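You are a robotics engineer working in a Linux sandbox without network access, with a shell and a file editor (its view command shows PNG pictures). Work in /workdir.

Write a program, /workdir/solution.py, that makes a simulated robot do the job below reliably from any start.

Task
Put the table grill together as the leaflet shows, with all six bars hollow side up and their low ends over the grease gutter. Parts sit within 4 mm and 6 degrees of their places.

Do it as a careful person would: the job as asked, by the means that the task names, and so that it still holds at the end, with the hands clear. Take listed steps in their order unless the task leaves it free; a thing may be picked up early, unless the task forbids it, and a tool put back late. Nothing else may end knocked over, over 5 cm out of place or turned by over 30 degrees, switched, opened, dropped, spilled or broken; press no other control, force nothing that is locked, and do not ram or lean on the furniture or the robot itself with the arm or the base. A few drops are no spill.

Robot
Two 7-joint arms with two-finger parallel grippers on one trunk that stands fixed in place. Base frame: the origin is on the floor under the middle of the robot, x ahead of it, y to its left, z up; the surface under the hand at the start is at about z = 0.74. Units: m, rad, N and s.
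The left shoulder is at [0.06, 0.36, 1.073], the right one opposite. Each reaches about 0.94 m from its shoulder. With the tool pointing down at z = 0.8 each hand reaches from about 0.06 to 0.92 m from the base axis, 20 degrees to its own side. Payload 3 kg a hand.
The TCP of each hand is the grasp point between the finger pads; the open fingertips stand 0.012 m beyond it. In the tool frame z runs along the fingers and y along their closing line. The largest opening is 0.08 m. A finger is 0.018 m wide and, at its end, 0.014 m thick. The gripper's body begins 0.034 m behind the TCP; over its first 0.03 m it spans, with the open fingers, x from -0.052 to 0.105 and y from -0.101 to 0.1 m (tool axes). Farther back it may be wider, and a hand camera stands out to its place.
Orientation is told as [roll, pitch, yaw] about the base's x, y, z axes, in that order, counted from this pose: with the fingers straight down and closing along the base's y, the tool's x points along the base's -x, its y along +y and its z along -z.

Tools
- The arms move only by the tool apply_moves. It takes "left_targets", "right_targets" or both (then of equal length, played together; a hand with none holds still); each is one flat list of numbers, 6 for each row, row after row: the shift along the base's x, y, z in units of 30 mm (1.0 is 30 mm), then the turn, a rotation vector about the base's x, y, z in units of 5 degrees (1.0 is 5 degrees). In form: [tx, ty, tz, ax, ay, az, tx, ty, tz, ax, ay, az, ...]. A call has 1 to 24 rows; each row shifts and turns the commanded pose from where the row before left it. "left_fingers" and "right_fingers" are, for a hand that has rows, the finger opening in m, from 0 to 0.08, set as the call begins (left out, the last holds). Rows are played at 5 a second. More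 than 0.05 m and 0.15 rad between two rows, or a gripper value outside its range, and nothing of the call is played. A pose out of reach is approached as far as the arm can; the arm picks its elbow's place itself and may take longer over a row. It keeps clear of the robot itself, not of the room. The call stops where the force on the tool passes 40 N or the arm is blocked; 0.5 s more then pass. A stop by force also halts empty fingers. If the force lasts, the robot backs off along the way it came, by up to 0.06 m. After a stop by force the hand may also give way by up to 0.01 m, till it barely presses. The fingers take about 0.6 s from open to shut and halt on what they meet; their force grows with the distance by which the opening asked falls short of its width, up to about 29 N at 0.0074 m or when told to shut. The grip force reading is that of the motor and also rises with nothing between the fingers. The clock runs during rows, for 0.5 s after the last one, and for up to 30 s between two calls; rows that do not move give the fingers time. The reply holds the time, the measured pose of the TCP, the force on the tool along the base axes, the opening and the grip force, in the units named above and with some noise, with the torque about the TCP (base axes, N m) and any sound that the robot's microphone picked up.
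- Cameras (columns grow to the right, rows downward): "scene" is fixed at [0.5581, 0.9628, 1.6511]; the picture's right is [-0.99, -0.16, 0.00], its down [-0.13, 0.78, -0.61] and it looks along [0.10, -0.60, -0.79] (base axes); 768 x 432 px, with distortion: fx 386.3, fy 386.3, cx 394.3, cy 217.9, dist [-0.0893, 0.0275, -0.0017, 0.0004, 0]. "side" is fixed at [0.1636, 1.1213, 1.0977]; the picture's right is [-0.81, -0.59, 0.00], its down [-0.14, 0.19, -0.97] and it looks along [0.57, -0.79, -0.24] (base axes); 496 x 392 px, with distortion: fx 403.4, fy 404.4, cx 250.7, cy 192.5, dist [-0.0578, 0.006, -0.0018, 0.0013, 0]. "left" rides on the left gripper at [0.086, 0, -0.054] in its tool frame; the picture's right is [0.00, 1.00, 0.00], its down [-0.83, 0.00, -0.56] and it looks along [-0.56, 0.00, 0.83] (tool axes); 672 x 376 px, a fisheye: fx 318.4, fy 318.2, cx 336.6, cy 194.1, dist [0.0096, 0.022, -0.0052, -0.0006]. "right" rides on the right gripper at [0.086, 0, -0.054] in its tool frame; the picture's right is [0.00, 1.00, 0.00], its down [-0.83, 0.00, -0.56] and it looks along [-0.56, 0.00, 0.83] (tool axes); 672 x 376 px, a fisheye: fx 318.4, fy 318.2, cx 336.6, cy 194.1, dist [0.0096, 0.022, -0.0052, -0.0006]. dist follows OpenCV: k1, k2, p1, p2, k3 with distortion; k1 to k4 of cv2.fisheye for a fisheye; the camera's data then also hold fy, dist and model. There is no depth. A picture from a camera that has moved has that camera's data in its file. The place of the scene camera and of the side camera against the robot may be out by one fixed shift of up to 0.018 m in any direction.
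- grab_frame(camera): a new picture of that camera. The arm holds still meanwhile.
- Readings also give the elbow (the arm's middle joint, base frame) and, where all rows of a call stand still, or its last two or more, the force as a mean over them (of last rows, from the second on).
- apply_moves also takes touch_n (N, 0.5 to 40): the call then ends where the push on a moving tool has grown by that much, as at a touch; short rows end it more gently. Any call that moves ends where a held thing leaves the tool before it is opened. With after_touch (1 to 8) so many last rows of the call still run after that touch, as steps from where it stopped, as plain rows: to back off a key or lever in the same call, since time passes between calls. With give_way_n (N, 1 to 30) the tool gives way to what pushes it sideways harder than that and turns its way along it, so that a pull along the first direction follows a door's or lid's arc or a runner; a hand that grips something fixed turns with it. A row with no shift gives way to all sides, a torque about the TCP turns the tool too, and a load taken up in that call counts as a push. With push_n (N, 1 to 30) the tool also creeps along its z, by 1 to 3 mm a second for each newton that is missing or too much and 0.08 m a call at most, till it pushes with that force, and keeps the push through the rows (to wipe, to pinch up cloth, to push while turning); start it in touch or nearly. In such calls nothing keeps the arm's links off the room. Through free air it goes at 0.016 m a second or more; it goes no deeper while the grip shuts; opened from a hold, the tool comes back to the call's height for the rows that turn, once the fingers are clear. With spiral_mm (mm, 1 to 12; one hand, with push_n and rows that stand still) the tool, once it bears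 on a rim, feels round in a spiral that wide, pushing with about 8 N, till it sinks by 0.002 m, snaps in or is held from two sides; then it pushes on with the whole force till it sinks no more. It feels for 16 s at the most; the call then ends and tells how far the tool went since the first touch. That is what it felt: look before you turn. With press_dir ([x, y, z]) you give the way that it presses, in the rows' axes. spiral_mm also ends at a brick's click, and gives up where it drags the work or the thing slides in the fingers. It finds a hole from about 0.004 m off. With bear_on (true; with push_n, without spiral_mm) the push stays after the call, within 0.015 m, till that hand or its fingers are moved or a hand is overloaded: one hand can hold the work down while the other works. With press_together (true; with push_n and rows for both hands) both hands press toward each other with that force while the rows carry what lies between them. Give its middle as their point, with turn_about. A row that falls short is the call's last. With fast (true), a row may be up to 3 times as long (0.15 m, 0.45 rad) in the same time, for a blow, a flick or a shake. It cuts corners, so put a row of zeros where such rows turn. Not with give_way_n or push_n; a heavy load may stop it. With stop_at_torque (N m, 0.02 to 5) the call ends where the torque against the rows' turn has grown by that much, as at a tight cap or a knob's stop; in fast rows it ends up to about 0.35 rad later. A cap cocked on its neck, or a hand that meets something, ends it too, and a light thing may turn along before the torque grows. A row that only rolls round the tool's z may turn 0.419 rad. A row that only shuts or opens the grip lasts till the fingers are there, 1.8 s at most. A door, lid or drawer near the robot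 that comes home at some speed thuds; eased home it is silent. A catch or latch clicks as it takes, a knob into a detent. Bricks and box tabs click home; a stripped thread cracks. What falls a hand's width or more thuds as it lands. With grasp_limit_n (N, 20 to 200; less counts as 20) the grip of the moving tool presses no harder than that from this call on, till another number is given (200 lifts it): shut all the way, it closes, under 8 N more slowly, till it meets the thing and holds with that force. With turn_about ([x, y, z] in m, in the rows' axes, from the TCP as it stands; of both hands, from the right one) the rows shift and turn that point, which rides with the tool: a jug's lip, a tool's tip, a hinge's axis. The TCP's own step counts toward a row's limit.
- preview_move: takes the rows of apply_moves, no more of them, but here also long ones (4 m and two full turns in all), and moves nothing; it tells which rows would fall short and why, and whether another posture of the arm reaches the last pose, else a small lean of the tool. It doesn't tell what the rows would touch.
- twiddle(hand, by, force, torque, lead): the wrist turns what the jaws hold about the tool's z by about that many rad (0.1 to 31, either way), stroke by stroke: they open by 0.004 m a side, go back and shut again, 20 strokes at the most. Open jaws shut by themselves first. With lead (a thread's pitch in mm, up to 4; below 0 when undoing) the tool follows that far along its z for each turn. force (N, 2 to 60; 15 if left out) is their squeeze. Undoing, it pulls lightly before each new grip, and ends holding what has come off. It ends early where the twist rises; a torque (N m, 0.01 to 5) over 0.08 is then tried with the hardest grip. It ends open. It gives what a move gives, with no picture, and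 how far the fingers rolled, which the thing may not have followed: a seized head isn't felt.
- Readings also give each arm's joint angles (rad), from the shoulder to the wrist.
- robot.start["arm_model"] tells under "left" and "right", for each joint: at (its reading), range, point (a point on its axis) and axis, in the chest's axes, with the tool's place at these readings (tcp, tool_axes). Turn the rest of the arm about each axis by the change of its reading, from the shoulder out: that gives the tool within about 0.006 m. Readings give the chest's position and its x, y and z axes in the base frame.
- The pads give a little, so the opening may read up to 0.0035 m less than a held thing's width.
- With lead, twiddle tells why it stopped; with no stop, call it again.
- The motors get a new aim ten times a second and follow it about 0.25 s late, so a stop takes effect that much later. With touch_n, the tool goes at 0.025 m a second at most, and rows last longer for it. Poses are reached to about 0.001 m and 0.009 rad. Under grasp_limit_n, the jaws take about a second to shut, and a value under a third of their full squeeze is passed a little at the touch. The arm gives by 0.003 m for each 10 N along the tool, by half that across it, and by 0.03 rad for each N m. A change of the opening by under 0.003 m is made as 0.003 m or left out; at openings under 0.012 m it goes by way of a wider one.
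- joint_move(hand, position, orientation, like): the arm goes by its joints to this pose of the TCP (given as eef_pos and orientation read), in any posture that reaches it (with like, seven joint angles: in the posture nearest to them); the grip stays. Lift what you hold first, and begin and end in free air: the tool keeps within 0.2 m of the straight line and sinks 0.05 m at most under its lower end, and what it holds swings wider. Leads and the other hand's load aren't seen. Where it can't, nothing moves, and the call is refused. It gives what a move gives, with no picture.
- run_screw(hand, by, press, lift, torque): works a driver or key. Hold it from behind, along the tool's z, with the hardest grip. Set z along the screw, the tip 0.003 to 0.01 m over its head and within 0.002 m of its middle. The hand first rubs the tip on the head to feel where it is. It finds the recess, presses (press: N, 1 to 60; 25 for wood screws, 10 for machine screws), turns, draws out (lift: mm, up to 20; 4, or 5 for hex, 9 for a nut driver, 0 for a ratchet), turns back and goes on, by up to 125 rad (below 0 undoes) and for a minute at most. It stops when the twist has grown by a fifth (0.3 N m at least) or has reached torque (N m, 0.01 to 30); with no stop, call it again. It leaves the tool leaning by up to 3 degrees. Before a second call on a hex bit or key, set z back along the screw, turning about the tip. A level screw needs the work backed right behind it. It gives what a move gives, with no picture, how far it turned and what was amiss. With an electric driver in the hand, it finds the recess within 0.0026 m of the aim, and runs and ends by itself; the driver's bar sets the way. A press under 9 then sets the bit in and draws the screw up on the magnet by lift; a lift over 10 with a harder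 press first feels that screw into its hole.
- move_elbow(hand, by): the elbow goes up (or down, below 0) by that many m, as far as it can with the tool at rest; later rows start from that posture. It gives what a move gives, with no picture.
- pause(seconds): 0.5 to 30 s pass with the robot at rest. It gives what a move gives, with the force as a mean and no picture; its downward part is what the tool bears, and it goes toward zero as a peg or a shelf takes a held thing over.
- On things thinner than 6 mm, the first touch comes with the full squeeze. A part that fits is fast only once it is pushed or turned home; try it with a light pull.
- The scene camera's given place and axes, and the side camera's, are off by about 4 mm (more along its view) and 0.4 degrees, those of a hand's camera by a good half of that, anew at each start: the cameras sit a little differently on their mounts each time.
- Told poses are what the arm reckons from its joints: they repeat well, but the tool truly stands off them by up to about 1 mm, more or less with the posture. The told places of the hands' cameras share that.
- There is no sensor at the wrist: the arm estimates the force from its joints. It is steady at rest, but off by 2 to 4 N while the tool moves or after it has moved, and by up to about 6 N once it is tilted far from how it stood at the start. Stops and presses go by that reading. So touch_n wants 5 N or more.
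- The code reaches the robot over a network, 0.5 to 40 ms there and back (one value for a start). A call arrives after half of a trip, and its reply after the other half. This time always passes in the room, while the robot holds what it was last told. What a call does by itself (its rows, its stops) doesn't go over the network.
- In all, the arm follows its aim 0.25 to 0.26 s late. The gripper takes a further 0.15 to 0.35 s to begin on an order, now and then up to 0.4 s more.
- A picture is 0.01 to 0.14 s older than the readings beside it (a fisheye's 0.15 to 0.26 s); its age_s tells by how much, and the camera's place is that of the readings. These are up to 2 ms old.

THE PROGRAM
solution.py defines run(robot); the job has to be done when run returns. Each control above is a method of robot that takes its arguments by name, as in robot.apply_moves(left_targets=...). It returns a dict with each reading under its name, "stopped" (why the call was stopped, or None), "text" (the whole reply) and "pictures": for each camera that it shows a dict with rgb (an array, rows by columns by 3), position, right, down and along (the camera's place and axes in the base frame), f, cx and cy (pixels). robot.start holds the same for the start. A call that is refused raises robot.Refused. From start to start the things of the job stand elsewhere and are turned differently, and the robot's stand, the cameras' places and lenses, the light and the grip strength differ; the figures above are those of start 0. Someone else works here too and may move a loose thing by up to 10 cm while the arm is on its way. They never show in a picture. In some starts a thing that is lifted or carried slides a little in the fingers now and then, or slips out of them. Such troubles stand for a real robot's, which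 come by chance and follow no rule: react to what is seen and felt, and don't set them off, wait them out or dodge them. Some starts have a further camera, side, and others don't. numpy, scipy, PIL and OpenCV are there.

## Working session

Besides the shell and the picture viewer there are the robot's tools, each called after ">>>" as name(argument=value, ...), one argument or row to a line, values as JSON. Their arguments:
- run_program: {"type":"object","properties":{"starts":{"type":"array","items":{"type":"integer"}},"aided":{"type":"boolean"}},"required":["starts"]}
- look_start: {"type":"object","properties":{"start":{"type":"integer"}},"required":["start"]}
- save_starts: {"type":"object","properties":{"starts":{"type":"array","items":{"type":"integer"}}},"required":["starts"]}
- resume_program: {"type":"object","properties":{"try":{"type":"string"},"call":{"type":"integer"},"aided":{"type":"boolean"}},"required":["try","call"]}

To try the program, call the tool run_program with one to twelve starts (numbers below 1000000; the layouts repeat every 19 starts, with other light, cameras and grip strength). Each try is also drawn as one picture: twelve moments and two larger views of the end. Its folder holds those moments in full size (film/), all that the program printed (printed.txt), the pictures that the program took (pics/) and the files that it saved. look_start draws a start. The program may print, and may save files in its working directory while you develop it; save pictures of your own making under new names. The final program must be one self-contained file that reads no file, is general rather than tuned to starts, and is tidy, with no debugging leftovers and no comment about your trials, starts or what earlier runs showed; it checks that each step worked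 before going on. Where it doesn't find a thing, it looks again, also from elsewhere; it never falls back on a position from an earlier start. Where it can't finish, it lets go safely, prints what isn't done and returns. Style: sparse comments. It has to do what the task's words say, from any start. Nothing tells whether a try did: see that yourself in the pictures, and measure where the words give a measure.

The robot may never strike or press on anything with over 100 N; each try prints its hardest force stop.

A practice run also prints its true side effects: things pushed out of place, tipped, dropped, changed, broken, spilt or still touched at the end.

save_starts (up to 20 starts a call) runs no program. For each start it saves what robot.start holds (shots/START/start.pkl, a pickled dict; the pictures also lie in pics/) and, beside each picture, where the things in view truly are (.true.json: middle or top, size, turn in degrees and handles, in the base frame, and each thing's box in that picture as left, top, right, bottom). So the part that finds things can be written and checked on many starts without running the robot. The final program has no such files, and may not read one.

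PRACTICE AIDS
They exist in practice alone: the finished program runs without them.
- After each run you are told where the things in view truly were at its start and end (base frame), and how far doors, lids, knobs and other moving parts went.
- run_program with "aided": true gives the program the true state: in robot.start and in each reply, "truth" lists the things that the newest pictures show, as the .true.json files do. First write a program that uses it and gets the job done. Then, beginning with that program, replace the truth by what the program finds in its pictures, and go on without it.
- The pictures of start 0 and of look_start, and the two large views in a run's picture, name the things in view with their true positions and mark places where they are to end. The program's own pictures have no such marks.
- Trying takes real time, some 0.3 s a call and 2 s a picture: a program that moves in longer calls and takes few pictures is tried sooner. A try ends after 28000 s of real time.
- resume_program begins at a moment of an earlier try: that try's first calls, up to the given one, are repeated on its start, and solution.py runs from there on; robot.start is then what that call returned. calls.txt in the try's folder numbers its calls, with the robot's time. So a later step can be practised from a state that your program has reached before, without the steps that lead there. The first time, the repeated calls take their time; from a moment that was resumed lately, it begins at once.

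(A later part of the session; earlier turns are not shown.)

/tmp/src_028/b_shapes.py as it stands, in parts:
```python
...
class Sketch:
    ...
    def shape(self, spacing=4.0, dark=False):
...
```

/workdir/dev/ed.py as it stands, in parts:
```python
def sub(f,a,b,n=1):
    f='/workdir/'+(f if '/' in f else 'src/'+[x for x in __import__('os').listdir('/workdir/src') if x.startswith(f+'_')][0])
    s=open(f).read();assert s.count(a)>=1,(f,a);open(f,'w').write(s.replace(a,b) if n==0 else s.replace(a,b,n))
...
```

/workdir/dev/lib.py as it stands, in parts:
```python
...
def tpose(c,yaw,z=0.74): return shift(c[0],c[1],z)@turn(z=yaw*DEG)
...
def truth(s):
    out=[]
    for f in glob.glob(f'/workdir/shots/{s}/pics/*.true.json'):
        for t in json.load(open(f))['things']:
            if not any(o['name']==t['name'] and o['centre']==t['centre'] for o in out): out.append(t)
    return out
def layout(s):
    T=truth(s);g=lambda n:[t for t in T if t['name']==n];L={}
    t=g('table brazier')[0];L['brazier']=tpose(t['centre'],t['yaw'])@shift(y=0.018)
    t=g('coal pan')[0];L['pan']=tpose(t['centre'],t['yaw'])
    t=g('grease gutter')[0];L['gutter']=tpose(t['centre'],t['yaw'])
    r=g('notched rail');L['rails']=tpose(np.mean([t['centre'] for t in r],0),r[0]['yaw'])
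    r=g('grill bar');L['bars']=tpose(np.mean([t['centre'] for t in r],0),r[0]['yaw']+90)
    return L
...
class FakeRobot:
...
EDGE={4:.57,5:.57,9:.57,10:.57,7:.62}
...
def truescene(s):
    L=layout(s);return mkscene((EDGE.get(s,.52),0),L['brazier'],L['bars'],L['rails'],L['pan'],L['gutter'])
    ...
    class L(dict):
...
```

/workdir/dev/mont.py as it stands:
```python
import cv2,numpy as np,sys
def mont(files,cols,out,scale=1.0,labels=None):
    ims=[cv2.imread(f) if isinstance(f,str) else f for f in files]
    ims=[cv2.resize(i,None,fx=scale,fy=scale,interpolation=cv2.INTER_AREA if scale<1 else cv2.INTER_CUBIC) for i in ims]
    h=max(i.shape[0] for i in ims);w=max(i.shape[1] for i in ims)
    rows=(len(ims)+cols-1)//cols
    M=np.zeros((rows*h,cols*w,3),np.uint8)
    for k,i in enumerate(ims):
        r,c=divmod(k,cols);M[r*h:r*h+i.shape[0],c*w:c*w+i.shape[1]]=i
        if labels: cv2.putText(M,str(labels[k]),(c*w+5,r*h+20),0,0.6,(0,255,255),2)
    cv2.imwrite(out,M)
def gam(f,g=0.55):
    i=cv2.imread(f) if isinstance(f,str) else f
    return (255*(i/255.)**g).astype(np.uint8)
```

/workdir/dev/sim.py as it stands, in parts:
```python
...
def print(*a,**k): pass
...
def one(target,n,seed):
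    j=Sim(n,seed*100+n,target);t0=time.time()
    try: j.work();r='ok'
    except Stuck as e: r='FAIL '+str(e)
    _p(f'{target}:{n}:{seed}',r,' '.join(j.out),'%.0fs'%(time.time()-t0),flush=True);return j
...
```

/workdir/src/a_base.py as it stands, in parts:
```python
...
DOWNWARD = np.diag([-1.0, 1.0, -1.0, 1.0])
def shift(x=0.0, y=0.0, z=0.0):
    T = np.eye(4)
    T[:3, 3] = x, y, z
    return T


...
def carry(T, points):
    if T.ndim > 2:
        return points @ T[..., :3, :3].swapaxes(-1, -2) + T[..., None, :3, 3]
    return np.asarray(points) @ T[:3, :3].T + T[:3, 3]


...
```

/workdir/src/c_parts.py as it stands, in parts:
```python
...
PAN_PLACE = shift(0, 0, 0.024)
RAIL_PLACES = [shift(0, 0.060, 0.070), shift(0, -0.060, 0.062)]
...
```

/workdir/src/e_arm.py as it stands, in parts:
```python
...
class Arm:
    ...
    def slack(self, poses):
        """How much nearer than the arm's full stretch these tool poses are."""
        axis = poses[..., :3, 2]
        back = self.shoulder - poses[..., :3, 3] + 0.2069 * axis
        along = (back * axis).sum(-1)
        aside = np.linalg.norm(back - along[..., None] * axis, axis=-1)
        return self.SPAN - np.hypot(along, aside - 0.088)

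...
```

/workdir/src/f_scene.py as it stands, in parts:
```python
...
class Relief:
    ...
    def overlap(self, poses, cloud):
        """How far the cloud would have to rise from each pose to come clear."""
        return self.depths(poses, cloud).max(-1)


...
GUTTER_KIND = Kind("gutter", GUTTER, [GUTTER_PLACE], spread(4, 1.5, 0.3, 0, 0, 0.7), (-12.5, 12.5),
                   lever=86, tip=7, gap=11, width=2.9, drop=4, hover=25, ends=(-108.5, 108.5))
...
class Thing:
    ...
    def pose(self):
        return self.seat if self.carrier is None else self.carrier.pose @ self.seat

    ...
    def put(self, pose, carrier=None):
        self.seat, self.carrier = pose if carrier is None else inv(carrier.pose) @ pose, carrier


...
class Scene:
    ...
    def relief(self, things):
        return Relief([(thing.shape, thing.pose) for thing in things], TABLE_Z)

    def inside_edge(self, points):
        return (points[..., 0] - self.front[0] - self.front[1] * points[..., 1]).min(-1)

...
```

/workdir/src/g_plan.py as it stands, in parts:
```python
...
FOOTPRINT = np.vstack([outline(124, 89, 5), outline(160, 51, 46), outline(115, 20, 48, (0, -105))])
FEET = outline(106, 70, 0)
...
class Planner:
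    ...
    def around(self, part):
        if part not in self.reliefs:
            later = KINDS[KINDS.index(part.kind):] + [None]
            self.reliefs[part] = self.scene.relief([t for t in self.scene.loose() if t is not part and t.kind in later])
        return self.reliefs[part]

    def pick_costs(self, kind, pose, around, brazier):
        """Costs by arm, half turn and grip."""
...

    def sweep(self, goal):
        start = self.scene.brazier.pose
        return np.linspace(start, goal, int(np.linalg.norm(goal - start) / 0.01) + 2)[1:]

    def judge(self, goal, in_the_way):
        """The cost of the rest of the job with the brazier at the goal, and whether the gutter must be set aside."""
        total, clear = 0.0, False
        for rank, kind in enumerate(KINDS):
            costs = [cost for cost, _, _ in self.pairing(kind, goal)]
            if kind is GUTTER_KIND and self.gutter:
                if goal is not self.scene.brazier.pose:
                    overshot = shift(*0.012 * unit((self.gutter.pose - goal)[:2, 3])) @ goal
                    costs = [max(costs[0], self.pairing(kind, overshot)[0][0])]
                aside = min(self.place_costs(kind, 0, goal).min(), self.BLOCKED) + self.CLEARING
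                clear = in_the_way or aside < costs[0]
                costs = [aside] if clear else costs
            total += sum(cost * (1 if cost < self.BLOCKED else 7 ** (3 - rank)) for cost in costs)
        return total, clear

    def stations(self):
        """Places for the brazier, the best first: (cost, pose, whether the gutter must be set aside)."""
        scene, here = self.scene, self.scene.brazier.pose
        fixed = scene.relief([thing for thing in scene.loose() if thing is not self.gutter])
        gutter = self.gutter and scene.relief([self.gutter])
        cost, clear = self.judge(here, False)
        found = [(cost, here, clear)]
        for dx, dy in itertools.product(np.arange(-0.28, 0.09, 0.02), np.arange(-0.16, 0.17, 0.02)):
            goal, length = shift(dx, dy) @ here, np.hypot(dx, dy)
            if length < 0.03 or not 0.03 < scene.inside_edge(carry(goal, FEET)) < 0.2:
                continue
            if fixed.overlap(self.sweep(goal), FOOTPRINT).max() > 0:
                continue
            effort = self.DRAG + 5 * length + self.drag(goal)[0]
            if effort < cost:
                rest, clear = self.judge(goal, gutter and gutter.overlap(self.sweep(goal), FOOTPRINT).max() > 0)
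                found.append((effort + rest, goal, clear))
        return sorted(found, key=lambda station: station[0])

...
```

```bash
cd /workdir; cat src/h_lookout.py src/i_job.py
```

```text
SEEN = 0.65


class Lookout:
    """Keeps the scene in step with what the hands' cameras show."""

    def __init__(self, robot):
        self.arms = [Arm(robot, "left"), Arm(robot, "right")]
        self.scene, self.overview = Scene(), None

    def use(self, arm):
        for other in self.arms:
            if other is not arm and np.linalg.norm((other.pose - other.home)[:3, 3]) > 0.03:
                other.travel(other.home)
        if arm:
            arm.unwind()

    def peer(self, x, ys, distance, arm=None):
        """Pictures of points on the table from above, by default with the arm that is handiest."""
        riders, middle = self.scene.riders, np.array([x, np.mean(ys), TABLE_Z])
        arm = arm or min(self.arms, key=lambda arm: np.linalg.norm(arm.shoulder - middle) - 0.2 * len(riders(arm)))
        self.use(arm)
        views = []
        for y in ys:
            views.append(arm.overlook(np.array([x, y, TABLE_Z]), DOWNWARD, None if riders(arm) else 0.08, distance))
            views[-1].load = [(part.shape, part.pose) for part in riders(arm)]
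        return views

    def scan(self, x, arm):
        return self.peer(x, (0.56, 0.27) if arm.side > 0 else (-0.26, 0.02), 0.38, arm)

    def survey(self):
        first, views = [arm.look() for arm in self.arms], []
        for arm, start in zip(self.arms, first):
            own = self.scan(0.72, arm)
            views += own
            for opening in (0.03, 0.05, 0.015):
                arm.fingers(opening)
                own.append(arm.look())
                if calibrate([start] + own):
                    break
        self.scene.front, self.overview = table_front(first + views), Plan(views)

    def plans(self, thing):
        """Ever more pictures to search for a thing in, beginning where it was last seen."""
        if thing.seat is None:
            yield self.overview
        else:
            last = thing.pose[:2, 3]
            yield Plan(self.peer(last[0], last[1] + np.array([-0.06, 0.06]), 0.36), last - 0.18, last + 0.18)
        for x in (0.76, 0.66, 0.82):
            self.overview = Plan([view for arm in self.arms for view in self.scan(x, arm)])
            yield self.overview

    def find(self, thing):
        scene = self.scene
        for plan, aside in zip(self.plans(thing), (0, 0.07, -0.07, 0)):
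            for berth in scene.search(thing, plan)[:4]:
                views = self.peer(berth.pose[0, 3], [berth.pose[1, 3] + aside], 0.3)
                fit = either_way(scene.whole(thing), berth.pose, views, ROUGHLY, scene.blockers(thing))
                if fit.support > SEEN:
                    thing.put(fit.pose, berth.carrier)
                    thing.place, thing.lost = berth.place, False
                    return
        raise Stuck(f"the {thing.name} could not be found")

    def locate(self, thing, views, doubted=()):
        """Updates the pose of something that stands on the table from the last view, and lines up the others.
        The doubted parts on it have no say."""
        scene, before = self.scene, thing.pose
        doubt = spread(3, 3, 0.7, 0, 0, 1) if len(views) == 1 else spread(2, 2, 0.7, 0, 0, 0.5)
        blockers = scene.blockers(thing) + [(part.shape, part.pose) for part in doubted]
        fit = Fit(scene.whole(thing, doubted), shift(z=TABLE_Z - before[2, 3]) @ before, views[-1:], doubt, blockers)
        if fit.support < SEEN:
            thing.lost = True
            raise Trouble(f"the {thing.name} is no longer where it was")
        thing.put(fit.pose)
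        for view in views[:-1]:
            view.tool = fit.pose @ inv(before) @ view.tool

    def watch(self, view):
        """Makes sure that the things which a picture shows well have not been moved."""
        scene = self.scene
        for thing in scene.things:
            if thing.carrier is None and thing.shape.edges.size + len(scene.riders(thing)):
                shape = scene.whole(thing)
                if view.sees(carry(thing.pose, shape.points)).mean() > 0.6:
                    self.locate(thing, [view])

    def measure(self, part, views, doubt):
        """Updates the seat of a part on its carrier. Tells whether it was seen there."""
        fit = Fit(part.shape, part.pose, views, doubt, self.scene.blockers(part))
        if fit.support > SEEN:
            part.put(fit.pose, part.carrier)
        return fit.support > SEEN

    def check_hold(self, arm, part):
        if arm.opening < 1.2 * MM:
            part.put(part.pose)
            part.lost = True
            raise Trouble(f"the {part.name} has left the fingers")

    def look_holding(self, arm, part):
        """Takes a picture, and updates how the part lies in the fingers."""
        self.check_hold(arm, part)
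        view, blockers, pivot = arm.look(), self.scene.blockers(), inv(part.seat)
        steady = Fit(part.shape, part.pose, [view], spread(1.5, 0.3, 0.7, 1, 0.7, 0.3), blockers, 8, pivot)
        slid = Fit(part.shape, part.pose, [view], spread(6, 0.4, 4, 3, 6, 0.3), blockers, 32, pivot)
        fit = slid if slid.merit > steady.merit + 0.2 else steady
        if steady.count > 15:
            if fit.support < 0.5:
                part.askew = True
                raise Trouble(f"the {part.name} lies askew in the fingers")
            part.put(fit.pose, arm)
        view.load = [(part.shape, part.pose)]
        return view

    def inspect(self, arm, parts):
        """Measures how parts sit, the most doubtful one being first; from two sides where one seems to be off."""
        views, centre = [], np.mean([part.pose[:3, 3] for part in parts], axis=0)
        for yaw in (0, -40 * DEG * np.sign(wrap(arm.heading(arm.pose)[0] + arm.side))):
            views.append(arm.overlook(centre, turn(z=yaw) @ arm.pose))
            self.locate(self.scene.brazier, views, parts[:1])
            unseen = [part for part in parts if not self.measure(part, views, part.kind.play)]
            parts = [part for part in parts if part in unseen or not part.sits(1.5, 2)]
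            if not parts:
                return
        for part in unseen:
            part.place, part.lost = None, True
class Job(Lookout):
    PATIENCE = 15

    def __init__(self, robot):
        super().__init__(robot)
        self.robot = robot
        self.arranged, self.drags, self.done = False, 0, False
        self.origin = self.goal = self.grip = None

    def grasp(self, arm, part, grip, tool):
        if arm.feel_to(tool):
            arm.fingers(0.0)
            if abs(arm.opening - part.kind.width) < 1.5 * MM:
                return
            arm.fingers(part.kind.gap)
        part.failed_grips.append((arm, grip))
        raise Trouble(f"the fingers did not get hold of the {part.name}")

    def pick(self, arm, part, grip, goal):
        kind, base = part.kind, part.carrier or part
        self.use(arm)
        hover = shift(z=kind.top - carry(grip, [0, 0, 0.012])[2] + 0.014)
        views = [arm.overlook(part.pose[:3, 3], part.pose @ grip, kind.gap)]
        self.locate(base, views)
        arm.travel(hover @ part.pose @ grip)
        views.append(arm.look())
        self.locate(base, views)
        if base is not part and not self.measure(part, views, spread(2, 0.7, 1, 1, 0.3, 0.3)):
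            part.lost = True
            raise Trouble(f"the {part.name} is no longer where it was")
        arm.slide(shift(z=-5 * MM) @ hover @ part.pose @ grip)
        self.grasp(arm, part, grip, part.pose @ grip)
        out = Planner(self.scene, self.arms).way_out(part) @ arm.aim
        self.origin, self.goal, self.grip = Berth(part.seat, part.carrier), goal, grip
        part.carrier, part.seat = arm, inv(grip)
        arm.follow([shift(z=3 * MM) @ arm.aim, shift(z=3 * MM) @ out, shift(z=0.04) @ out], 0.005)

    def clearance(self, part, pose):
        """How far over a pose the held part must be let go, for the hand to stay off the other things."""
        around = self.scene.relief([thing for thing in self.scene.things if thing is not part])
        overlap = around.overlap(pose @ inv(part.seat), part.kind.hand)
        return np.clip(overlap + 2 * MM, 0.3 * MM, part.kind.drop + 2 * MM)

    def place(self, arm, part, berth):
        def tool(height):
            return shift(z=height) @ berth.pose @ inv(part.seat)

        def look():
            views.append(self.look_holding(arm, part))
            if berth.carrier:
                self.locate(berth.carrier, views)
            elif len(views) == 1:
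                self.watch(views[0])

        views, hover = [], part.kind.hover
        high = max(arm.CLEAR_Z + 0.02 - tool(0)[2, 3], hover + 0.02)
        arm.travel(tool(high))
        look()
        arm.slide(tool(high - 0.01))
        for offset in (0, 0, 1, -1, 0):
            if not arm.feel_to(tool(hover)):
                raise Trouble(f"the {part.name} met something")
            look()
            aside = shift(y=offset * MM)
            height = self.clearance(part, berth.pose)
            arm.slide(tool(hover - 5 * MM) @ aside)
            arm.feel_to(tool(height) @ aside)
            look()
            if close(shift(z=-height) @ part.pose, berth.pose, 3, 3):
                self.let_go(arm, part, berth)
                return
            arm.slide(shift(z=hover - height) @ arm.aim, step=0.005)
        part.askew = True
        raise Trouble(f"the {part.name} did not go home")

    def let_go(self, arm, part, berth):
        arm.fingers(part.kind.gap)
        part.seat, part.carrier, part.place = berth.seat, berth.carrier, berth.place
        arm.slide(shift(z=0.03) @ arm.aim, step=0.005)

    def put_back(self, part):
        """Lowers a part to where it came from, which also levels it in the fingers."""
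        arm, tool = part.carrier, self.origin.pose @ self.grip
        arm.travel(shift(z=0.02) @ arm.aim)
        arm.travel(shift(z=0.16) @ tool)
        arm.feel_to(tool)
        self.let_go(arm, part, self.origin)
        part.lost, part.askew = True, False

    def deliver(self, part):
        arm, scene = part.carrier, self.scene
        self.check_hold(arm, part)
        self.use(arm)
        berth = Planner(scene, self.arms).destination(arm, part, self.goal)
        if berth is None:
            part.failed_grips.append((arm, self.grip))
            return self.put_back(part)
        self.place(arm, part, berth)
        if part.place is not None:
            self.inspect(arm, [part] + [other for other in scene.riders(scene.brazier)
                                        if other is not part and other.kind is part.kind and other.place is not None])

    def adjust(self, tray):
        """Takes a placed tray by its rim again and shifts it by what it is off."""
        brazier, kind = self.scene.brazier, tray.kind
        seat = facing(kind.places[tray.place], tray.seat)
        arm, grip, start = Planner(self.scene, self.arms).regrip(tray, brazier.pose @ seat)
        start = inv(brazier.pose) @ start
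        self.use(arm)
        views = [arm.overlook(brazier.pose[:3, 3] + 0.06 * UP, brazier.pose @ start, kind.gap)]
        self.locate(brazier, views)
        arm.travel(shift(z=0.03) @ brazier.pose @ start)
        self.locate(brazier, views + [arm.look()])
        arm.slide(shift(z=0.02) @ brazier.pose @ start)
        self.grasp(arm, tray, grip, brazier.pose @ start)
        goal = brazier.pose @ seat @ grip
        arm.follow([shift(z=2 * MM) @ arm.aim, shift(z=2 * MM) @ goal, goal], 0.002)
        self.let_go(arm, tray, Berth(seat, brazier, tray.place))
        self.inspect(arm, [tray])

    def nudge(self, part):
        """Slides a bar along its notches by the friction of the fingertips on its edges."""
        brazier = self.scene.brazier
        arm, touch = Planner(self.scene, self.arms).touch(part)
        self.use(arm)
        arm.travel(shift(z=0.02) @ part.pose @ touch, 0.012)
        self.locate(brazier, [arm.look()])
        arm.slide(shift(z=0.008) @ part.pose @ touch)
        arm.slide(shift(z=TABLE_Z - brazier.pose[2, 3] - 3 * MM) @ part.pose @ touch, step=0.002)
        way = (inv(part.seat) @ part.kind.places[part.place])[0, 3]
        arm.slide(shift(*part.pose[:3, 0] * (way + np.sign(way) * 1.5 * MM)) @ arm.aim, step=0.002)
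        arm.slide(shift(z=0.02) @ arm.aim, step=0.005)
        part.seat = part.seat @ shift(way)
        self.inspect(arm, [part])

    def drag(self, arm, grip, goal):
        brazier = self.scene.brazier
        self.use(arm)
        views = [arm.overlook(carry(brazier.pose, [0, 0, 0.06]), brazier.pose @ grip, 0.016, 0.3)]
        self.watch(views[0])
        arm.travel(shift(z=0.035) @ brazier.pose @ grip)
        self.locate(brazier, views + [arm.look()])
        if not arm.feel_to(brazier.pose @ grip):
            raise Trouble("the fingers did not get round the brazier's wall")
        arm.fingers(0.0)
        if 2 * MM < arm.opening < 8 * MM:
            self.drags += 1
            arm.slide(shift(*(goal - brazier.pose)[:2, 3]) @ arm.aim, step=0.008)
            brazier.put(shift(*(arm.pose - brazier.pose @ grip)[:2, 3]) @ brazier.pose)
        arm.fingers(0.016)
        arm.slide(shift(z=0.03) @ arm.aim, step=0.005)
        self.locate(brazier, [arm.overlook(carry(brazier.pose, [0, 0, 0.06]), arm.pose)])

    def arrange(self):
        """Takes one step towards a layout in which the arms reach every part and place. Tells whether there was one."""
        planner = Planner(self.scene, self.arms)
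        for _, goal, clear in planner.stations():
            aside = clear and planner.set_aside(goal)
            if aside:
                arm, grip, spot = aside
                self.pick(arm, planner.gutter, grip, Berth(spot))
                return True
            if not clear and goal is self.scene.brazier.pose:
                break
            if not clear and self.drags < 5:
                self.drag(*planner.drag(goal)[1:], goal)
                return True
        return False

    def advance(self):
        move = self.arranged and Planner(self.scene, self.arms).next_step()
        if move:
            self.pick(*move)
        elif self.arrange():
            self.arranged = False
        elif self.arranged:
            raise Stuck(f"no arm can take a {self.scene.todo()[0].name} to its place")
        else:
            self.arranged = True

    def step(self):
        scene = self.scene
        lost = [thing for thing in scene.things if thing.lost]
        held, astray = scene.held(), scene.astray()
        if self.overview is None:
            self.survey()
        elif lost:
            self.arranged = False
            self.find(lost[0])
        elif held:
            self.deliver(held[0])
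        elif astray:
            astray[0].corrections += 1
            (self.nudge if astray[0].kind is BAR_KIND else self.adjust)(astray[0])
        elif not scene.todo():
            arm = min(self.arms, key=lambda arm: np.linalg.norm((arm.pose - scene.brazier.pose)[:3, 3]))
            self.use(arm)
            self.inspect(arm, [part for part in scene.parts if part.kind in (GUTTER_KIND, BAR_KIND)])
            self.done = not scene.todo() and not scene.astray()
        else:
            self.advance()

    def work(self):
        troubles = 0
        for _ in range(120):
            try:
                self.step()
            except Trouble as trouble:
                print(f"Trying again: {trouble}.")
                troubles += 1
            if self.done:
                return
            if troubles > self.PATIENCE:
                break
        raise Stuck("too many steps went wrong")

    def finish(self):
        """Sets down what is still held and takes the hands away."""
        for _ in range(3):
            with contextlib.suppress(Trouble, self.robot.Refused):
                for part in self.scene.held():
                    self.check_hold(part.carrier, part)
                    self.put_back(part)
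                return self.use(None)


def run(robot):
    job = Job(robot)
    try:
        job.work()
    except (Stuck, robot.Refused) as reason:
        print(f"Stopping: {reason}.")
    job.finish()
    left = [part.name for part in job.scene.parts if not part.sits(4, 6)]
    if left:
        print("Not in place:", ", ".join(f"{left.count(name)} x {name}" for name in dict.fromkeys(left)))
    else:
        print("The grill is put together.")
```

```bash
cd /workdir; cat dev/sim.py; cat dev/t48.py; cat dev/lib.py; cat dev/o1.txt
```

```text
from lib import *
class Sim(Job):
    def __init__(s,n,seed,target):
        super().__init__(FakeRobot(n));s.n=n;s.rng=np.random.default_rng(seed);s.target=target;s.out=[];s.skip=s.rng.integers(0,2)*(target=='brazier')
    def survey(s):
        s.scene=truescene(s.n);s.overview=True
        for t in s.scene.things:
            if t.carrier is None: t.put(shift(*s.rng.normal(size=2)*0.001)@t.pose)
    def use(s,a): pass
    def put_back(s,p): s.out.append('BACK');p.seat,p.carrier=s.origin.seat,s.origin.carrier;p.lost=True
    def check_hold(s,a,p): pass
    def find(s,t): t.lost=False
    def inspect(s,a,p): pass
    def near(s,t):
        S=s.scene
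        if t is None or t.name!=s.target: return
        if s.skip: s.skip-=1;return
        s.target=None
        O=joined([(o.shape,o.pose) for o in S.things if o is not t and o.carrier is not t and not o.held]);pts=S.whole(t).cloud[::5]
        for _ in range(200):
            a=s.rng.uniform(0,7);d=s.rng.uniform(0.05,0.1);T=shift(d*np.cos(a),d*np.sin(a))@t.pose@turn(z=s.rng.uniform(-10,10)*DEG)
            far=lambda T:min(np.linalg.norm((T[:2,3]-x.shoulder[:2])) for x in s.arms);P=carry(T,pts)
            if S.inside_edge(P)>0.01 and far(T)<max(0.80,far(t.pose)) and not (np.abs(O.in_boxes(P))<O.halves[:,None]+0.004).all(2).any():
                s.out.append('[%s %+.0f %+.0f]'%(t.name,*(T-t.pose)[:2,3]*100));t.put(T);t.lost=True;raise Trouble('moved')
    def pick(s,arm,part,grip,goal):
        s.near(part.carrier or part)
        s.origin,s.goal,s.grip=Berth(part.seat,part.carrier),goal,grip
        arm.pose=part.pose@grip;part.carrier,part.seat=arm,inv(grip)
    def place(s,arm,part,b):
        s.near(b.carrier)
        if part.kind is not BAR_KIND: s.out.append(f'{part.name[0]}{"-" if b.place is None else b.place}{arm.name[0].upper()}')
        part.seat,part.carrier,part.place=b.seat,b.carrier,b.place
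    def drag(s,arm,grip,goal):
        B=s.scene.brazier;s.near(B);s.drags+=1;s.out.append('drag%s(%.0f,%.0f)'%(arm.name[0].upper(),*(goal-B.pose)[:2,3]*100))
        B.put(shift(*s.rng.normal(size=2)*0.002)@goal@turn(z=s.rng.normal()*1.5*DEG))
_p=print
def print(*a,**k): pass
import lib;lib.print=print
def one(target,n,seed):
    j=Sim(n,seed*100+n,target);t0=time.time()
    try: j.work();r='ok'
    except Stuck as e: r='FAIL '+str(e)
    _p(f'{target}:{n}:{seed}',r,' '.join(j.out),'%.0fs'%(time.time()-t0),flush=True);return j
if __name__=='__main__':
    if ':' in sys.argv[1]:
        for a in sys.argv[1:]: t,n,seed=a.split(':');one(t,int(n),int(seed))
    else:
        for seed in map(int,sys.argv[2].split(',')):
            for target in sys.argv[1].split(','):
                for n in range(19): one(target,n,seed)
from lib import *
R=FakeRobot(215%19);arms=[Arm(R,'left'),Arm(R,'right')]
for dx in (-0.002,0,0.002):
    S=truescene(215%19);S.brazier.put(shift(dx)@S.brazier.pose)
    pan,r0,r1,gut=S.parts[:4]
    pan.seat,pan.carrier,pan.place=PAN_PLACE,S.brazier,0
    r=max((r0,r1),key=lambda r:r.pose[1,3]);r.seat,r.carrier,r.place=RAIL_PLACES[1],S.brazier,1
    gut.put(tpose((0.677,0.105),-80))
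    P=Planner(S,arms);print(fmt(inv(S.brazier.pose)@gut.pose),'next',P.next_step() is not None,[(round(c,1),p) for c,_,p in P.pairing(RAIL_KIND,S.brazier.pose)])
    st=P.stations();print([(round(float(c),1),((g-S.brazier.pose)[:2,3]*100).round(),cl) for c,g,cl in st[:6]],len(st))
    print('pick',P.pick_costs(GUTTER_KIND,gut.pose,P.around(gut),S.brazier.pose).min(),'aside',[P.set_aside(g) is not None for c,g,cl in st[:6]])
import sys,json,glob,re,pickle,os,time
src=''.join(open(f).read() for f in sorted(glob.glob('/workdir/src/[a-z]_*.py')))
exec(compile(src,'all_src','exec'),globals())
from mont import mont,gam
RAIL_SET = joined([(RAIL_STAND, np.eye(4))] + [(RAIL, seat) for seat in RAIL_SEATS])
BAR_SET = joined([(BAR_STAND, np.eye(4))] + [(BAR, seat) for seat in BAR_SEATS])
def yaw_of(T): return np.arctan2(T[1, 0], T[0, 0])
NOM=None
def nominal(p,tool):
    return inv(tool)@from_vector(np.r_[p['position'],Rotation.from_matrix(np.array([p['right'],p['down'],p['along']]).T).as_rotvec()])
def loadview(f,mount,opening,tool):
    f=f[:-4] if f.endswith('.png') else f
    p=json.load(open(f+'.json'));p['rgb']=cv2.imread(f+'.png')[...,::-1].copy()
    v=View(p,tool,opening,nominal(p,tool) if mount is None else mount);v.name=os.path.basename(f)
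    return v
def overlay(v,items,scale=2,g=0.6,r=2.5,blockers=()):
    im=gam(np.clip(v.image[...,::-1],0,255).astype(np.uint8),g);im=cv2.resize(im,None,fx=scale,fy=scale,interpolation=cv2.INTER_CUBIC)
    for sh,T in items:
        e=Edges(v,sh,T,3,blockers);d,q=e.nearest(r)
        for p,dd,qq,o in zip(e.pixels,d,q,e.outline):
            c=(0,255,0) if qq>0.2 and abs(dd)<0.7 else (0,255,255) if qq>0.2 else (0,0,255)
            cv2.circle(im,tuple(int(round(a*16)) for a in (p+0.5)*scale-0.5),16,c,-1,cv2.LINE_AA,4)
    return im
def tpose(c,yaw,z=0.74): return shift(c[0],c[1],z)@turn(z=yaw*DEG)
def toolpose(pos,ori):
    T=shift(*pos);T[:3,:3]=Rotation.from_euler('xyz',ori).as_matrix()@DOWNWARD[:3,:3];return T
def startviews(s):
    st=pickle.load(open(f'/workdir/shots/{s}/start.pkl','rb'));V=[]
    for h in ('left','right'):
        V.append(View(st['pictures'][h],toolpose(st[h+'_eef_pos'],st[h+'_orientation']),st[h+'_gripper_width'],nominal(st['pictures'][h],toolpose(st[h+'_eef_pos'],st[h+'_orientation']))))
    return V
def truth(s):
    out=[]
    for f in glob.glob(f'/workdir/shots/{s}/pics/*.true.json'):
        for t in json.load(open(f))['things']:
            if not any(o['name']==t['name'] and o['centre']==t['centre'] for o in out): out.append(t)
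    return out
def layout(s):
    T=truth(s);g=lambda n:[t for t in T if t['name']==n];L={}
    t=g('table brazier')[0];L['brazier']=tpose(t['centre'],t['yaw'])@shift(y=0.018)
    t=g('coal pan')[0];L['pan']=tpose(t['centre'],t['yaw'])
    t=g('grease gutter')[0];L['gutter']=tpose(t['centre'],t['yaw'])
    r=g('notched rail');L['rails']=tpose(np.mean([t['centre'] for t in r],0),r[0]['yaw'])
    r=g('grill bar');L['bars']=tpose(np.mean([t['centre'] for t in r],0),r[0]['yaw']+90)
    return L
def perr(A,B,sym=True):
    d=to_vector(inv(B)@A);y=wrap(yaw_of(A)-yaw_of(B))
    if sym: y=wrap(2*y)/2
    return np.r_[(A[:3,3]-B[:3,3])/MM,y/DEG]
class FakeRobot:
    def __init__(s,n): s.start=pickle.load(open(f'/workdir/shots/{n}/start.pkl','rb'))
EDGE={4:.57,5:.57,9:.57,10:.57,7:.62}
def mkscene(front,*poses):
    S=Scene();S.front=front
    for t,p in zip([t for t in S.things if t.lost],poses): t.seat=p;t.lost=False
    return S
def loadscene(s,arm):
    S=Scene();S.front=s['front'] and tuple(s['front']);T=list(S.things)
    if not s.get('v'): T[1],T[2]=T[2],T[1]
    for t,d in zip(T,s['things']):
        c=d['carrier'];t.seat=d['seat'] and np.array(d['seat']);t.place=d['place'];t.lost=d['lost']
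        t.carrier=None if c is None else arm(c) if isinstance(c,str) else T[c]
    return S
def truescene(s):
    L=layout(s);return mkscene((EDGE.get(s,.52),0),L['brazier'],L['bars'],L['rails'],L['pan'],L['gutter'])
def runviews(d,recal=False):
    d=glob.glob('/workdir/runs/'+d+'*')[0];log=json.load(open(d+'/log.json'))
    F=[f for f in sorted(glob.glob(d+'/pics/*.png')) if re.search(r'_(left|right)\.png',f) and not os.path.basename(f).startswith('000')]
    last={l['arm']:np.array(l['mount']) for l in log}
    if recal or last['left'].shape!=(4,4):
        if recal or not os.path.exists(d+'/mounts.pkl'):
            for a in last:
                I=[i for i in range(6) if log[i]['arm']==a];m=loadview(F[I[0]],None,0.08,np.array(log[I[0]]['tool'])).mount
                calibrate([loadview(F[i],m,log[i]['opening'],np.array(log[i]['tool'])) for i in I]);last[a]=m
            pickle.dump(last,open(d+'/mounts.pkl','wb'))
        last=pickle.load(open(d+'/mounts.pkl','rb'))
    class L(dict):
        def __missing__(s,i):
            l=log[i];v=loadview(F[i],last[l['arm']],l['opening'],np.array(l['tool']));v.n=i;s[i]=v;return v
    V=L();V.files=F;V.log=log;V.dir=d;V.mounts=last
    V.fits=json.load(open(d+'/fits.json')) if os.path.exists(d+'/fits.json') else []
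    V.snaps=json.load(open(d+'/snaps.json')) if os.path.exists(d+'/snaps.json') else []
    return V
def runs(*pre): return [os.path.basename(d) for p in pre for d in sorted(glob.glob('/workdir/runs/'+p+'*')) if os.path.exists(d+'/log.json')]
def viewscene(V,i):
    """The scene as the program knew it at the last snapshot before view i."""
    s=[x for x in V.snaps if x['view']<=i]
    if not s: return None
    arm=Arm.__new__(Arm);arm.pose=V[i].tool;arm.name=V.log[i]['arm']
    return loadscene(s[-1],lambda c:arm)
def truecentre(V,i,thing):
    """The true centre (and yaw) nearest to the thing in view i, or None."""
    key=thing.name.split()[-1];mid=middle(thing,thing.pose)
    c=[t for t in V.log[i].get('truth',[]) if key in t[0] and 'block' not in t[0]]
    return min(c,key=lambda t:np.linalg.norm(t[1]-mid))[1:3] if c else None
def middle(thing,pose): return carry(pose,[0,0,thing.kind.top/2] if thing.kind else [0,-0.018,0.049])
SH=dict(brazier=BRAZIER,pan=PAN,gutter=GUTTER,rail=RAIL,bar=BAR)
def snapscene(V,call,arms):
    s=[x for x in json.load(open(V.dir+'/snaps.json')) if x['call']<=call][-1]
    return loadscene(s,lambda c:{a.name:a for a in arms}[c])
def fakearms(n=0):
    R=FakeRobot(n);return [Arm(R,'left'),Arm(R,'right')]
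def fmt(T):
    v=to_vector(T);return '%s %s'%((v[:3]/MM).round(1),(v[3:]/DEG).round(1))
np.set_printoptions(suppress=True,precision=3,linewidth=200)
gutter:0:1 ok c0L r1L r0L [gutter +8 +6] g-L g0L 10s
gutter:1:1 ok [gutter -7 +5] g-L dragL(-8,-8) c0L r1L r0L g0L 17s
gutter:2:1 ok dragL(-4,4) c0L r0L r1L [gutter -4 +8] g0R 7s
gutter:3:1 ok [gutter +3 -6] g-R dragL(-10,-2) c0L r1L r0L g0R 13s
gutter:4:1 ok c0L r1L r0L [gutter +0 +7] g0L 8s
gutter:5:1 ok [gutter +2 -5] g-R dragL(-18,4) c0L r0L r1L g0R 12s
gutter:6:1 ok [gutter +3 +6] g-L dragL(-6,-2) c0L r1L r0L g0L 13s
gutter:7:1 ok [gutter +0 +5] g-L dragL(-18,2) c0L r0L r1L g0L 11s
gutter:8:1 ok dragL(-12,-2) c0L r0L r1L [gutter +5 +4] g0L 12s
gutter:9:1 ok [gutter +1 +9] g-L dragL(-12,-0) c0L r0L r1L g0L 24s
gutter:10:1 ok [gutter -1 +5] g-L dragL(-10,-0) c0L r1L r0L g0L 45s
gutter:11:1 ok c0L r1L r0L [gutter +2 -5] g0L 24s
gutter:12:1 ok dragL(-6,2) c0L r1L r0L [gutter +3 +9] g0L 18s
gutter:13:1 ok dragL(-8,-4) c0L r1L r0L [gutter +5 -4] g-L g0R 14s
gutter:14:1 FAIL no arm can take a gutter to its place c0L r1L r0L [gutter +8 +1] 15s
gutter:15:1 ok c0L r1L r0L [gutter +2 +7] dragL(-10,4) g0L 12s
gutter:16:1 ok [gutter +3 +9] g-L dragL(-20,2) c0L r0L r1L g0L 11s
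gutter:17:1 ok [gutter +6 +1] g-L dragR(-10,-0) c0L r1L r0L g0L 16s
gutter:18:1 ok [gutter +7 -5] g-R dragL(-14,-4) c0L r0L r1L g0L 13s
brazier:0:1 ok c0L [brazier -3 +7] r1L dragL(2,-4) r0L g0L 8s
brazier:1:1 ok g-R [brazier +0 -7] dragR(-8,-0) c0L r1L r0L g0L 13s
brazier:2:1 ok [brazier -7 +6] c0L r0L r1L g0R 2s
brazier:3:1 ok g-R dragL(-10,-2) [brazier +9 +4] c0L dragL(-10,-4) r1L r0L g0L 10s
brazier:4:1 ok c0L [brazier +0 +7] r1L g-L dragL(-12,-2) r0L g0L 10s
brazier:5:1 ok g-R [brazier -5 +6] dragL(-12,-2) c0L r1L r0L g0R 9s
brazier:6:1 ok g-L dragL(-6,-2) [brazier +1 -5] c0L dragL(0,4) r1L r0L g0L 12s
brazier:7:1 FAIL no arm can take a coal pan to its place g-L [brazier +0 +5] 5s
brazier:8:1 ok [brazier -5 -5] c0L r0L r1L g0L 8s
brazier:9:1 ok g-L dragL(-12,-0) [brazier +5 +2] c0L dragR(-6,-2) r1L r0L g0L 11s
brazier:10:1 ok g-L dragL(-10,-0) [brazier +2 -8] c0L dragL(-2,8) r1L r0L g0L 11s
brazier:11:1 ok [brazier +2 -5] c0L dragR(-4,-0) r1L r0L g0L 9s
brazier:12:1 ok [brazier -7 -2] dragL(-12,-2) c0L r0L r1L g0R 4s
brazier:13:1 ok [brazier -3 -6] dragL(-6,4) g-R dragL(-4,2) c0L r1L r0L g0L 10s
brazier:14:1 FAIL no arm can take a rail to its place [brazier +8 +5] c0L r1L 2s
brazier:15:1 ok c0L [brazier +2 +7] r1L dragL(-10,-6) r0L g0L 9s
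brazier:16:1 ok g-L [brazier -2 -8] dragL(-16,10) c0L r0L r1L g0L 9s
brazier:17:1 ok g-R [brazier -3 +4] dragL(-6,-4) c0L r0L r1L g0L 11s
brazier:18:1 ok g-L [brazier -8 -2] dragR(-6,-2) c0L r0L r1L g0L 10s
coal pan:0:1 ok [coal pan -3 +7] c0L r1L r0L g0L 5s
coal pan:1:1 ok g-R dragL(-8,-8) [coal pan -7 +5] c0L r1L r0L g0L 12s
coal pan:2:1 ok dragL(-4,4) [coal pan +3 +7] c0L r0L r1L g0R 6s
coal pan:3:1 ok g-R dragL(-10,-2) [coal pan -3 +5] c0L r0L r1L g0R 9s
coal pan:4:1 ok [coal pan -6 +3] c0L r1L r0L g0L 7s
coal pan:5:1 ok g-R dragL(-18,4) [coal pan -5 +6] c0L r0L r1L g0R 9s
coal pan:6:1 ok g-L dragL(-6,-2) [coal pan +8 +0] c0L r0L r1L g0L 11s
coal pan:7:1 ok g-L dragL(-18,2) [coal pan -3 +4] c0L r0L r1L g0L 8s
coal pan:8:1 ok dragL(-12,-2) [coal pan +5 +4] c0L r0L r1L g0L 10s
coal pan:9:1 ok g-L dragL(-12,-0) [coal pan +5 +2] c0L r0L r1L g0L 9s
coal pan:10:1 ok g-L dragL(-10,-0) [coal pan +3 -6] c0L r1L r0L g0L 10s
coal pan:11:1 ok [coal pan +2 -5] c0L r1L r0L g0R 6s
coal pan:12:1 ok dragL(-6,2) [coal pan -7 -2] c0L r1L r0L g0L 5s
coal pan:13:1 ok dragL(-8,-4) [coal pan -3 +8] c0L r1L r0L g0L 7s
coal pan:14:1 ok [coal pan -6 +8] c0L r1L r0L g0R 3s
coal pan:15:1 ok [coal pan +2 +7] c0L r1L r0L g0L 8s
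coal pan:16:1 ok g-L dragL(-20,2) [coal pan -7 +7] c0L r0L r1L g0L 9s
coal pan:17:1 ok g-R dragR(-10,-0) [coal pan -5 +6] c0L r0L r1L g0L 11s
coal pan:18:1 ok g-L dragL(-14,-4) [coal pan -9 +3] c0L r0L r1L g0L 10s
gutter:0:2 ok c0L r1L r0L [gutter -1 +5] g0L 5s
gutter:1:2 ok [gutter -4 -4] dragL(-8,-2) c0L r1L r0L g0L 9s
gutter:2:2 ok dragL(-4,4) c0L r0L r1L [gutter -5 -2] g0R 5s
```

```bash
cd /workdir/dev; pkill -f sim.py; cat > topmap.py <<'P'
from lib import *
def topmap(S,arms,title='',extra=()):
    sc=800;x0,x1,y0,y1=0.42,1.08,-0.35,0.75
    im=np.full((int((x1-x0)*sc),int((y1-y0)*sc),3),255,np.uint8)
    px=lambda P:np.c_[(y1-P[:,1])*sc,(x1-P[:,0])*sc].astype(int)
    for t in S.things:
        P=carry(t.pose,t.shape.cloud);o=np.argsort(P[:,2])
        for p,z in zip(px(P[o]),P[o,2]):
            k=int(np.clip((z-0.74)/0.11,0,1)*255);cv2.circle(im,tuple(map(int,p)),1,(255-k,120,k) if t.name!='gutter' else (0,170,0),-1)
    for sh,T in extra:
        for p in px(carry(T,sh.points)): cv2.circle(im,tuple(map(int,p)),1,(0,0,0),-1)
    Y=np.linspace(y0,y1,200);cv2.polylines(im,[px(np.c_[S.front[0]+S.front[1]*Y,Y])],False,(0,0,0))
    for a in arms:
        for z,c in ((0.76,(0,0,255)),(0.83,(255,0,255))):
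            pts=[]
            for ang in np.linspace(-1.2,1.2,80):
                r=np.linspace(0.4,1,300);T=np.array([shift(a.shoulder[0]+q*np.cos(ang),a.shoulder[1]+q*np.sin(ang),z)@DOWNWARD for q in r])
                pts.append(T[np.argmin(np.abs(a.slack(T))),:3,3])
            cv2.polylines(im,[px(np.array(pts))],False,c)
    cv2.putText(im,title,(5,15),0,0.5,(0,0,0));return im
P
cat > t49.py <<'P'
import sim;from sim import *;from topmap import topmap
ims=[]
for a in sys.argv[1:]:
    t,n,seed=a.split(':');j=one(t,int(n),int(seed));ims.append(topmap(j.scene,j.arms,a))
R=FakeRobot(215%19);arms=[Arm(R,'left'),Arm(R,'right')]
S=truescene(215%19);pan,r0,r1,gut=S.parts[:4]
pan.seat,pan.carrier,pan.place=PAN_PLACE,S.brazier,0
r=max((r0,r1),key=lambda r:r.pose[1,3]);r.seat,r.carrier,r.place=RAIL_PLACES[1],S.brazier,1
gut.put(tpose((0.677,0.105),-80));ims.append(topmap(S,arms,'215'))
cv2.imwrite('m1.png',np.vstack([np.hstack(ims[:2]),np.hstack(ims[2:4])]))
P
OMP_NUM_THREADS=1 python3 t49.py gutter:14:1 brazier:7:1 brazier:14:1
```

```text
gutter:14:1 FAIL no arm can take a gutter to its place c0L r1L r0L [gutter +8 +1] 14s
brazier:7:1 FAIL no arm can take a coal pan to its place g-L [brazier +0 +5] 7s
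brazier:14:1 FAIL no arm can take a rail to its place [brazier +8 +5] c0L r1L 2s
```

View /workdir/dev/m1.png

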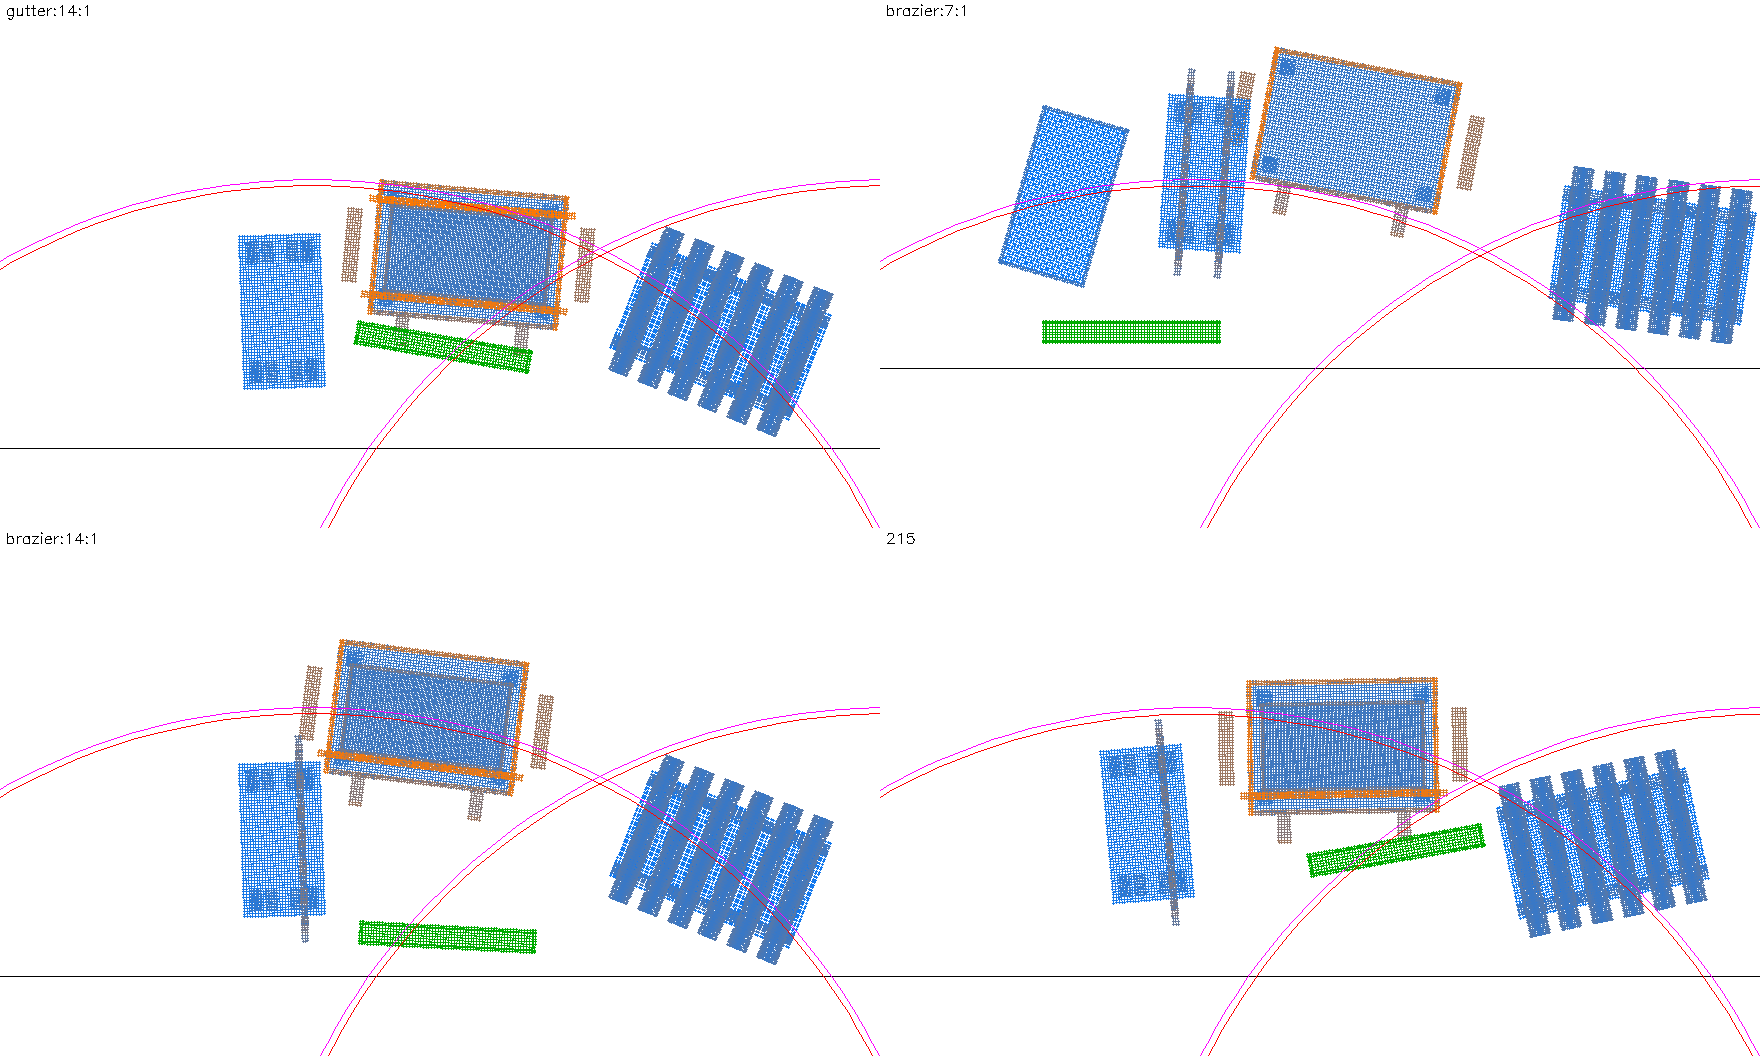

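```bash
cd /workdir/dev; cat ed.py; cat > e1.py <<'P'
from ed import *
sub('g','''    def sweep(self, goal):
        start = self.scene.brazier.pose
        return np.linspace(start, goal, int(np.linalg.norm(goal - start) / 0.01) + 2)[1:]
''','''    def runs_into(self, relief, goal):
        """Whether the brazier would meet something on its way. It may move off from what is close to it."""
        start = self.scene.brazier.pose
        near = relief.overlap(np.linspace(start, goal, int(np.linalg.norm(goal - start) / 0.01) + 2), FOOTPRINT) > 0
        return near[3 * near[0]:].any()

    @functools.cached_property
    def clearing(self):
        """The cost of setting the gutter aside."""
        picks = self.pick_costs(GUTTER_KIND, self.gutter.pose, self.around(self.gutter), self.scene.brazier.pose)
        return self.CLEARING if np.isfinite(picks).any() else np.inf
''')
sub('g','''self.BLOCKED) + self.CLEARING
''','''self.BLOCKED) + self.clearing
''')
sub('g','''            if length < 0.03 or not 0.03 < scene.inside_edge(carry(goal, FEET)) < 0.2:
                continue
            if fixed.overlap(self.sweep(goal), FOOTPRINT).max() > 0:
                continue
''','''            if length < 0.03 or not 0.03 < scene.inside_edge(carry(goal, FEET)) < 0.3 or self.runs_into(fixed, goal):
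                continue
''')
sub('g','''self.judge(goal, gutter and gutter.overlap(self.sweep(goal), FOOTPRINT).max() > 0)''','''self.judge(goal, gutter and self.runs_into(gutter, goal))''')
sub('g','''        return sorted(found, key=lambda station: station[0])''','''        return sorted([station for station in found if station[0] <= cost], key=lambda station: station[0])''')
P
python3 e1.py; cat > t50.py <<'P'
import sim;from sim import *
class S215(Sim):
    def survey(s):
        super().survey();S=s.scene;pan,r0,r1,gut=S.parts[:4];s.target=None
        pan.seat,pan.carrier,pan.place=PAN_PLACE,S.brazier,0
        r=max((r0,r1),key=lambda r:r.pose[1,3]);r.seat,r.carrier,r.place=RAIL_PLACES[1],S.brazier,1
        gut.put(tpose((0.677,0.105),-80))
sim.Sim=S215
for seed in (1,2,3): sim.one('x',215%19,seed)
P
(OMP_NUM_THREADS=1 python3 t50.py &  OMP_NUM_THREADS=1 python3 sim.py gutter:14:1 brazier:7:1 brazier:14:1; wait)
```

```text
def sub(f,a,b,n=1):
    f='/workdir/'+(f if '/' in f else 'src/'+[x for x in __import__('os').listdir('/workdir/src') if x.startswith(f+'_')][0])
    s=open(f).read();assert s.count(a)>=1,(f,a);open(f,'w').write(s.replace(a,b) if n==0 else s.replace(a,b,n))
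def between(f,a,b,new):
    f='/workdir/'+(f if '/' in f else 'src/'+[x for x in __import__('os').listdir('/workdir/src') if x.startswith(f+'_')][0])
    s=open(f).read();i=s.index(a);j=s.index(b,i) if b else len(s);open(f,'w').write(s[:i]+new+s[j:])
gutter:14:1 ok c0L r1L r0L [gutter +8 +1] dragL(8,2) g0L 11s
x:6:1 ok dragL(-2,4) g-L dragL(-2,-6) r0L g0L 17s
brazier:7:1 ok g-L [brazier +0 +5] dragL(-16,-6) c0L r1L r0L g0L dragL(2,6) 10s
brazier:14:1 ok [brazier +8 +5] c0L dragL(-8,-4) r0L r1L g0L 9s
x:6:2 ok dragL(-2,4) g-L dragL(-2,-6) r0L g0R 17s
x:6:3 ok dragL(-2,4) g-L dragL(-2,-6) r0L g0L 16s
```

```bash
cd /workdir/dev; cat > t51.py <<'P'
from lib import *
for n in range(19):
    T=truth(n);L=layout(n)
    o=[t for t in T if t['name'] not in ('table brazier','coal pan','grease gutter','notched rail','grill bar')]
    print(n,EDGE.get(n,.52),L['brazier'][:2,3],[(t['name'],np.round(t['centre'],2).tolist(),np.round(t.get('size',0),2).tolist(),round(t.get('yaw',0))) for t in o if 'block' not in t['name']][:3])
P
python3 t51.py
```

```text
0 0.52 [0.785 0.218] []
1 0.52 [0.754 0.212] []
2 0.52 [0.766 0.164] []
3 0.52 [0.768 0.167] []
4 0.57 [0.796 0.217] []
5 0.57 [0.861 0.011] []
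6 0.52 [0.807 0.171] []
7 0.62 [0.917 0.103] []
8 0.52 [0.781 0.219] []
9 0.57 [0.831 0.062] []
10 0.57 [0.805 0.224] []
11 0.52 [0.755 0.09 ] []
12 0.52 [0.821 0.228] []
13 0.52 [0.836 0.104] []
14 0.52 [0.761 0.165] []
15 0.52 [0.768 0.131] []
16 0.52 [0.827 0.236] []
17 0.52 [0.787 0.051] []
18 0.52 [0.831 0.069] []
```

```bash
cd /workdir/dev; python3 - <<'P'
from mont import *
import cv2,numpy as np
ims=[cv2.imread(f'/workdir/shots/{n}/pics/000_scene.png') for n in (1,6,7,13)]
cv2.imwrite('m1.png',np.vstack([np.hstack(ims[:2]),np.hstack(ims[2:])]))
P
```

```text
(no output)
```

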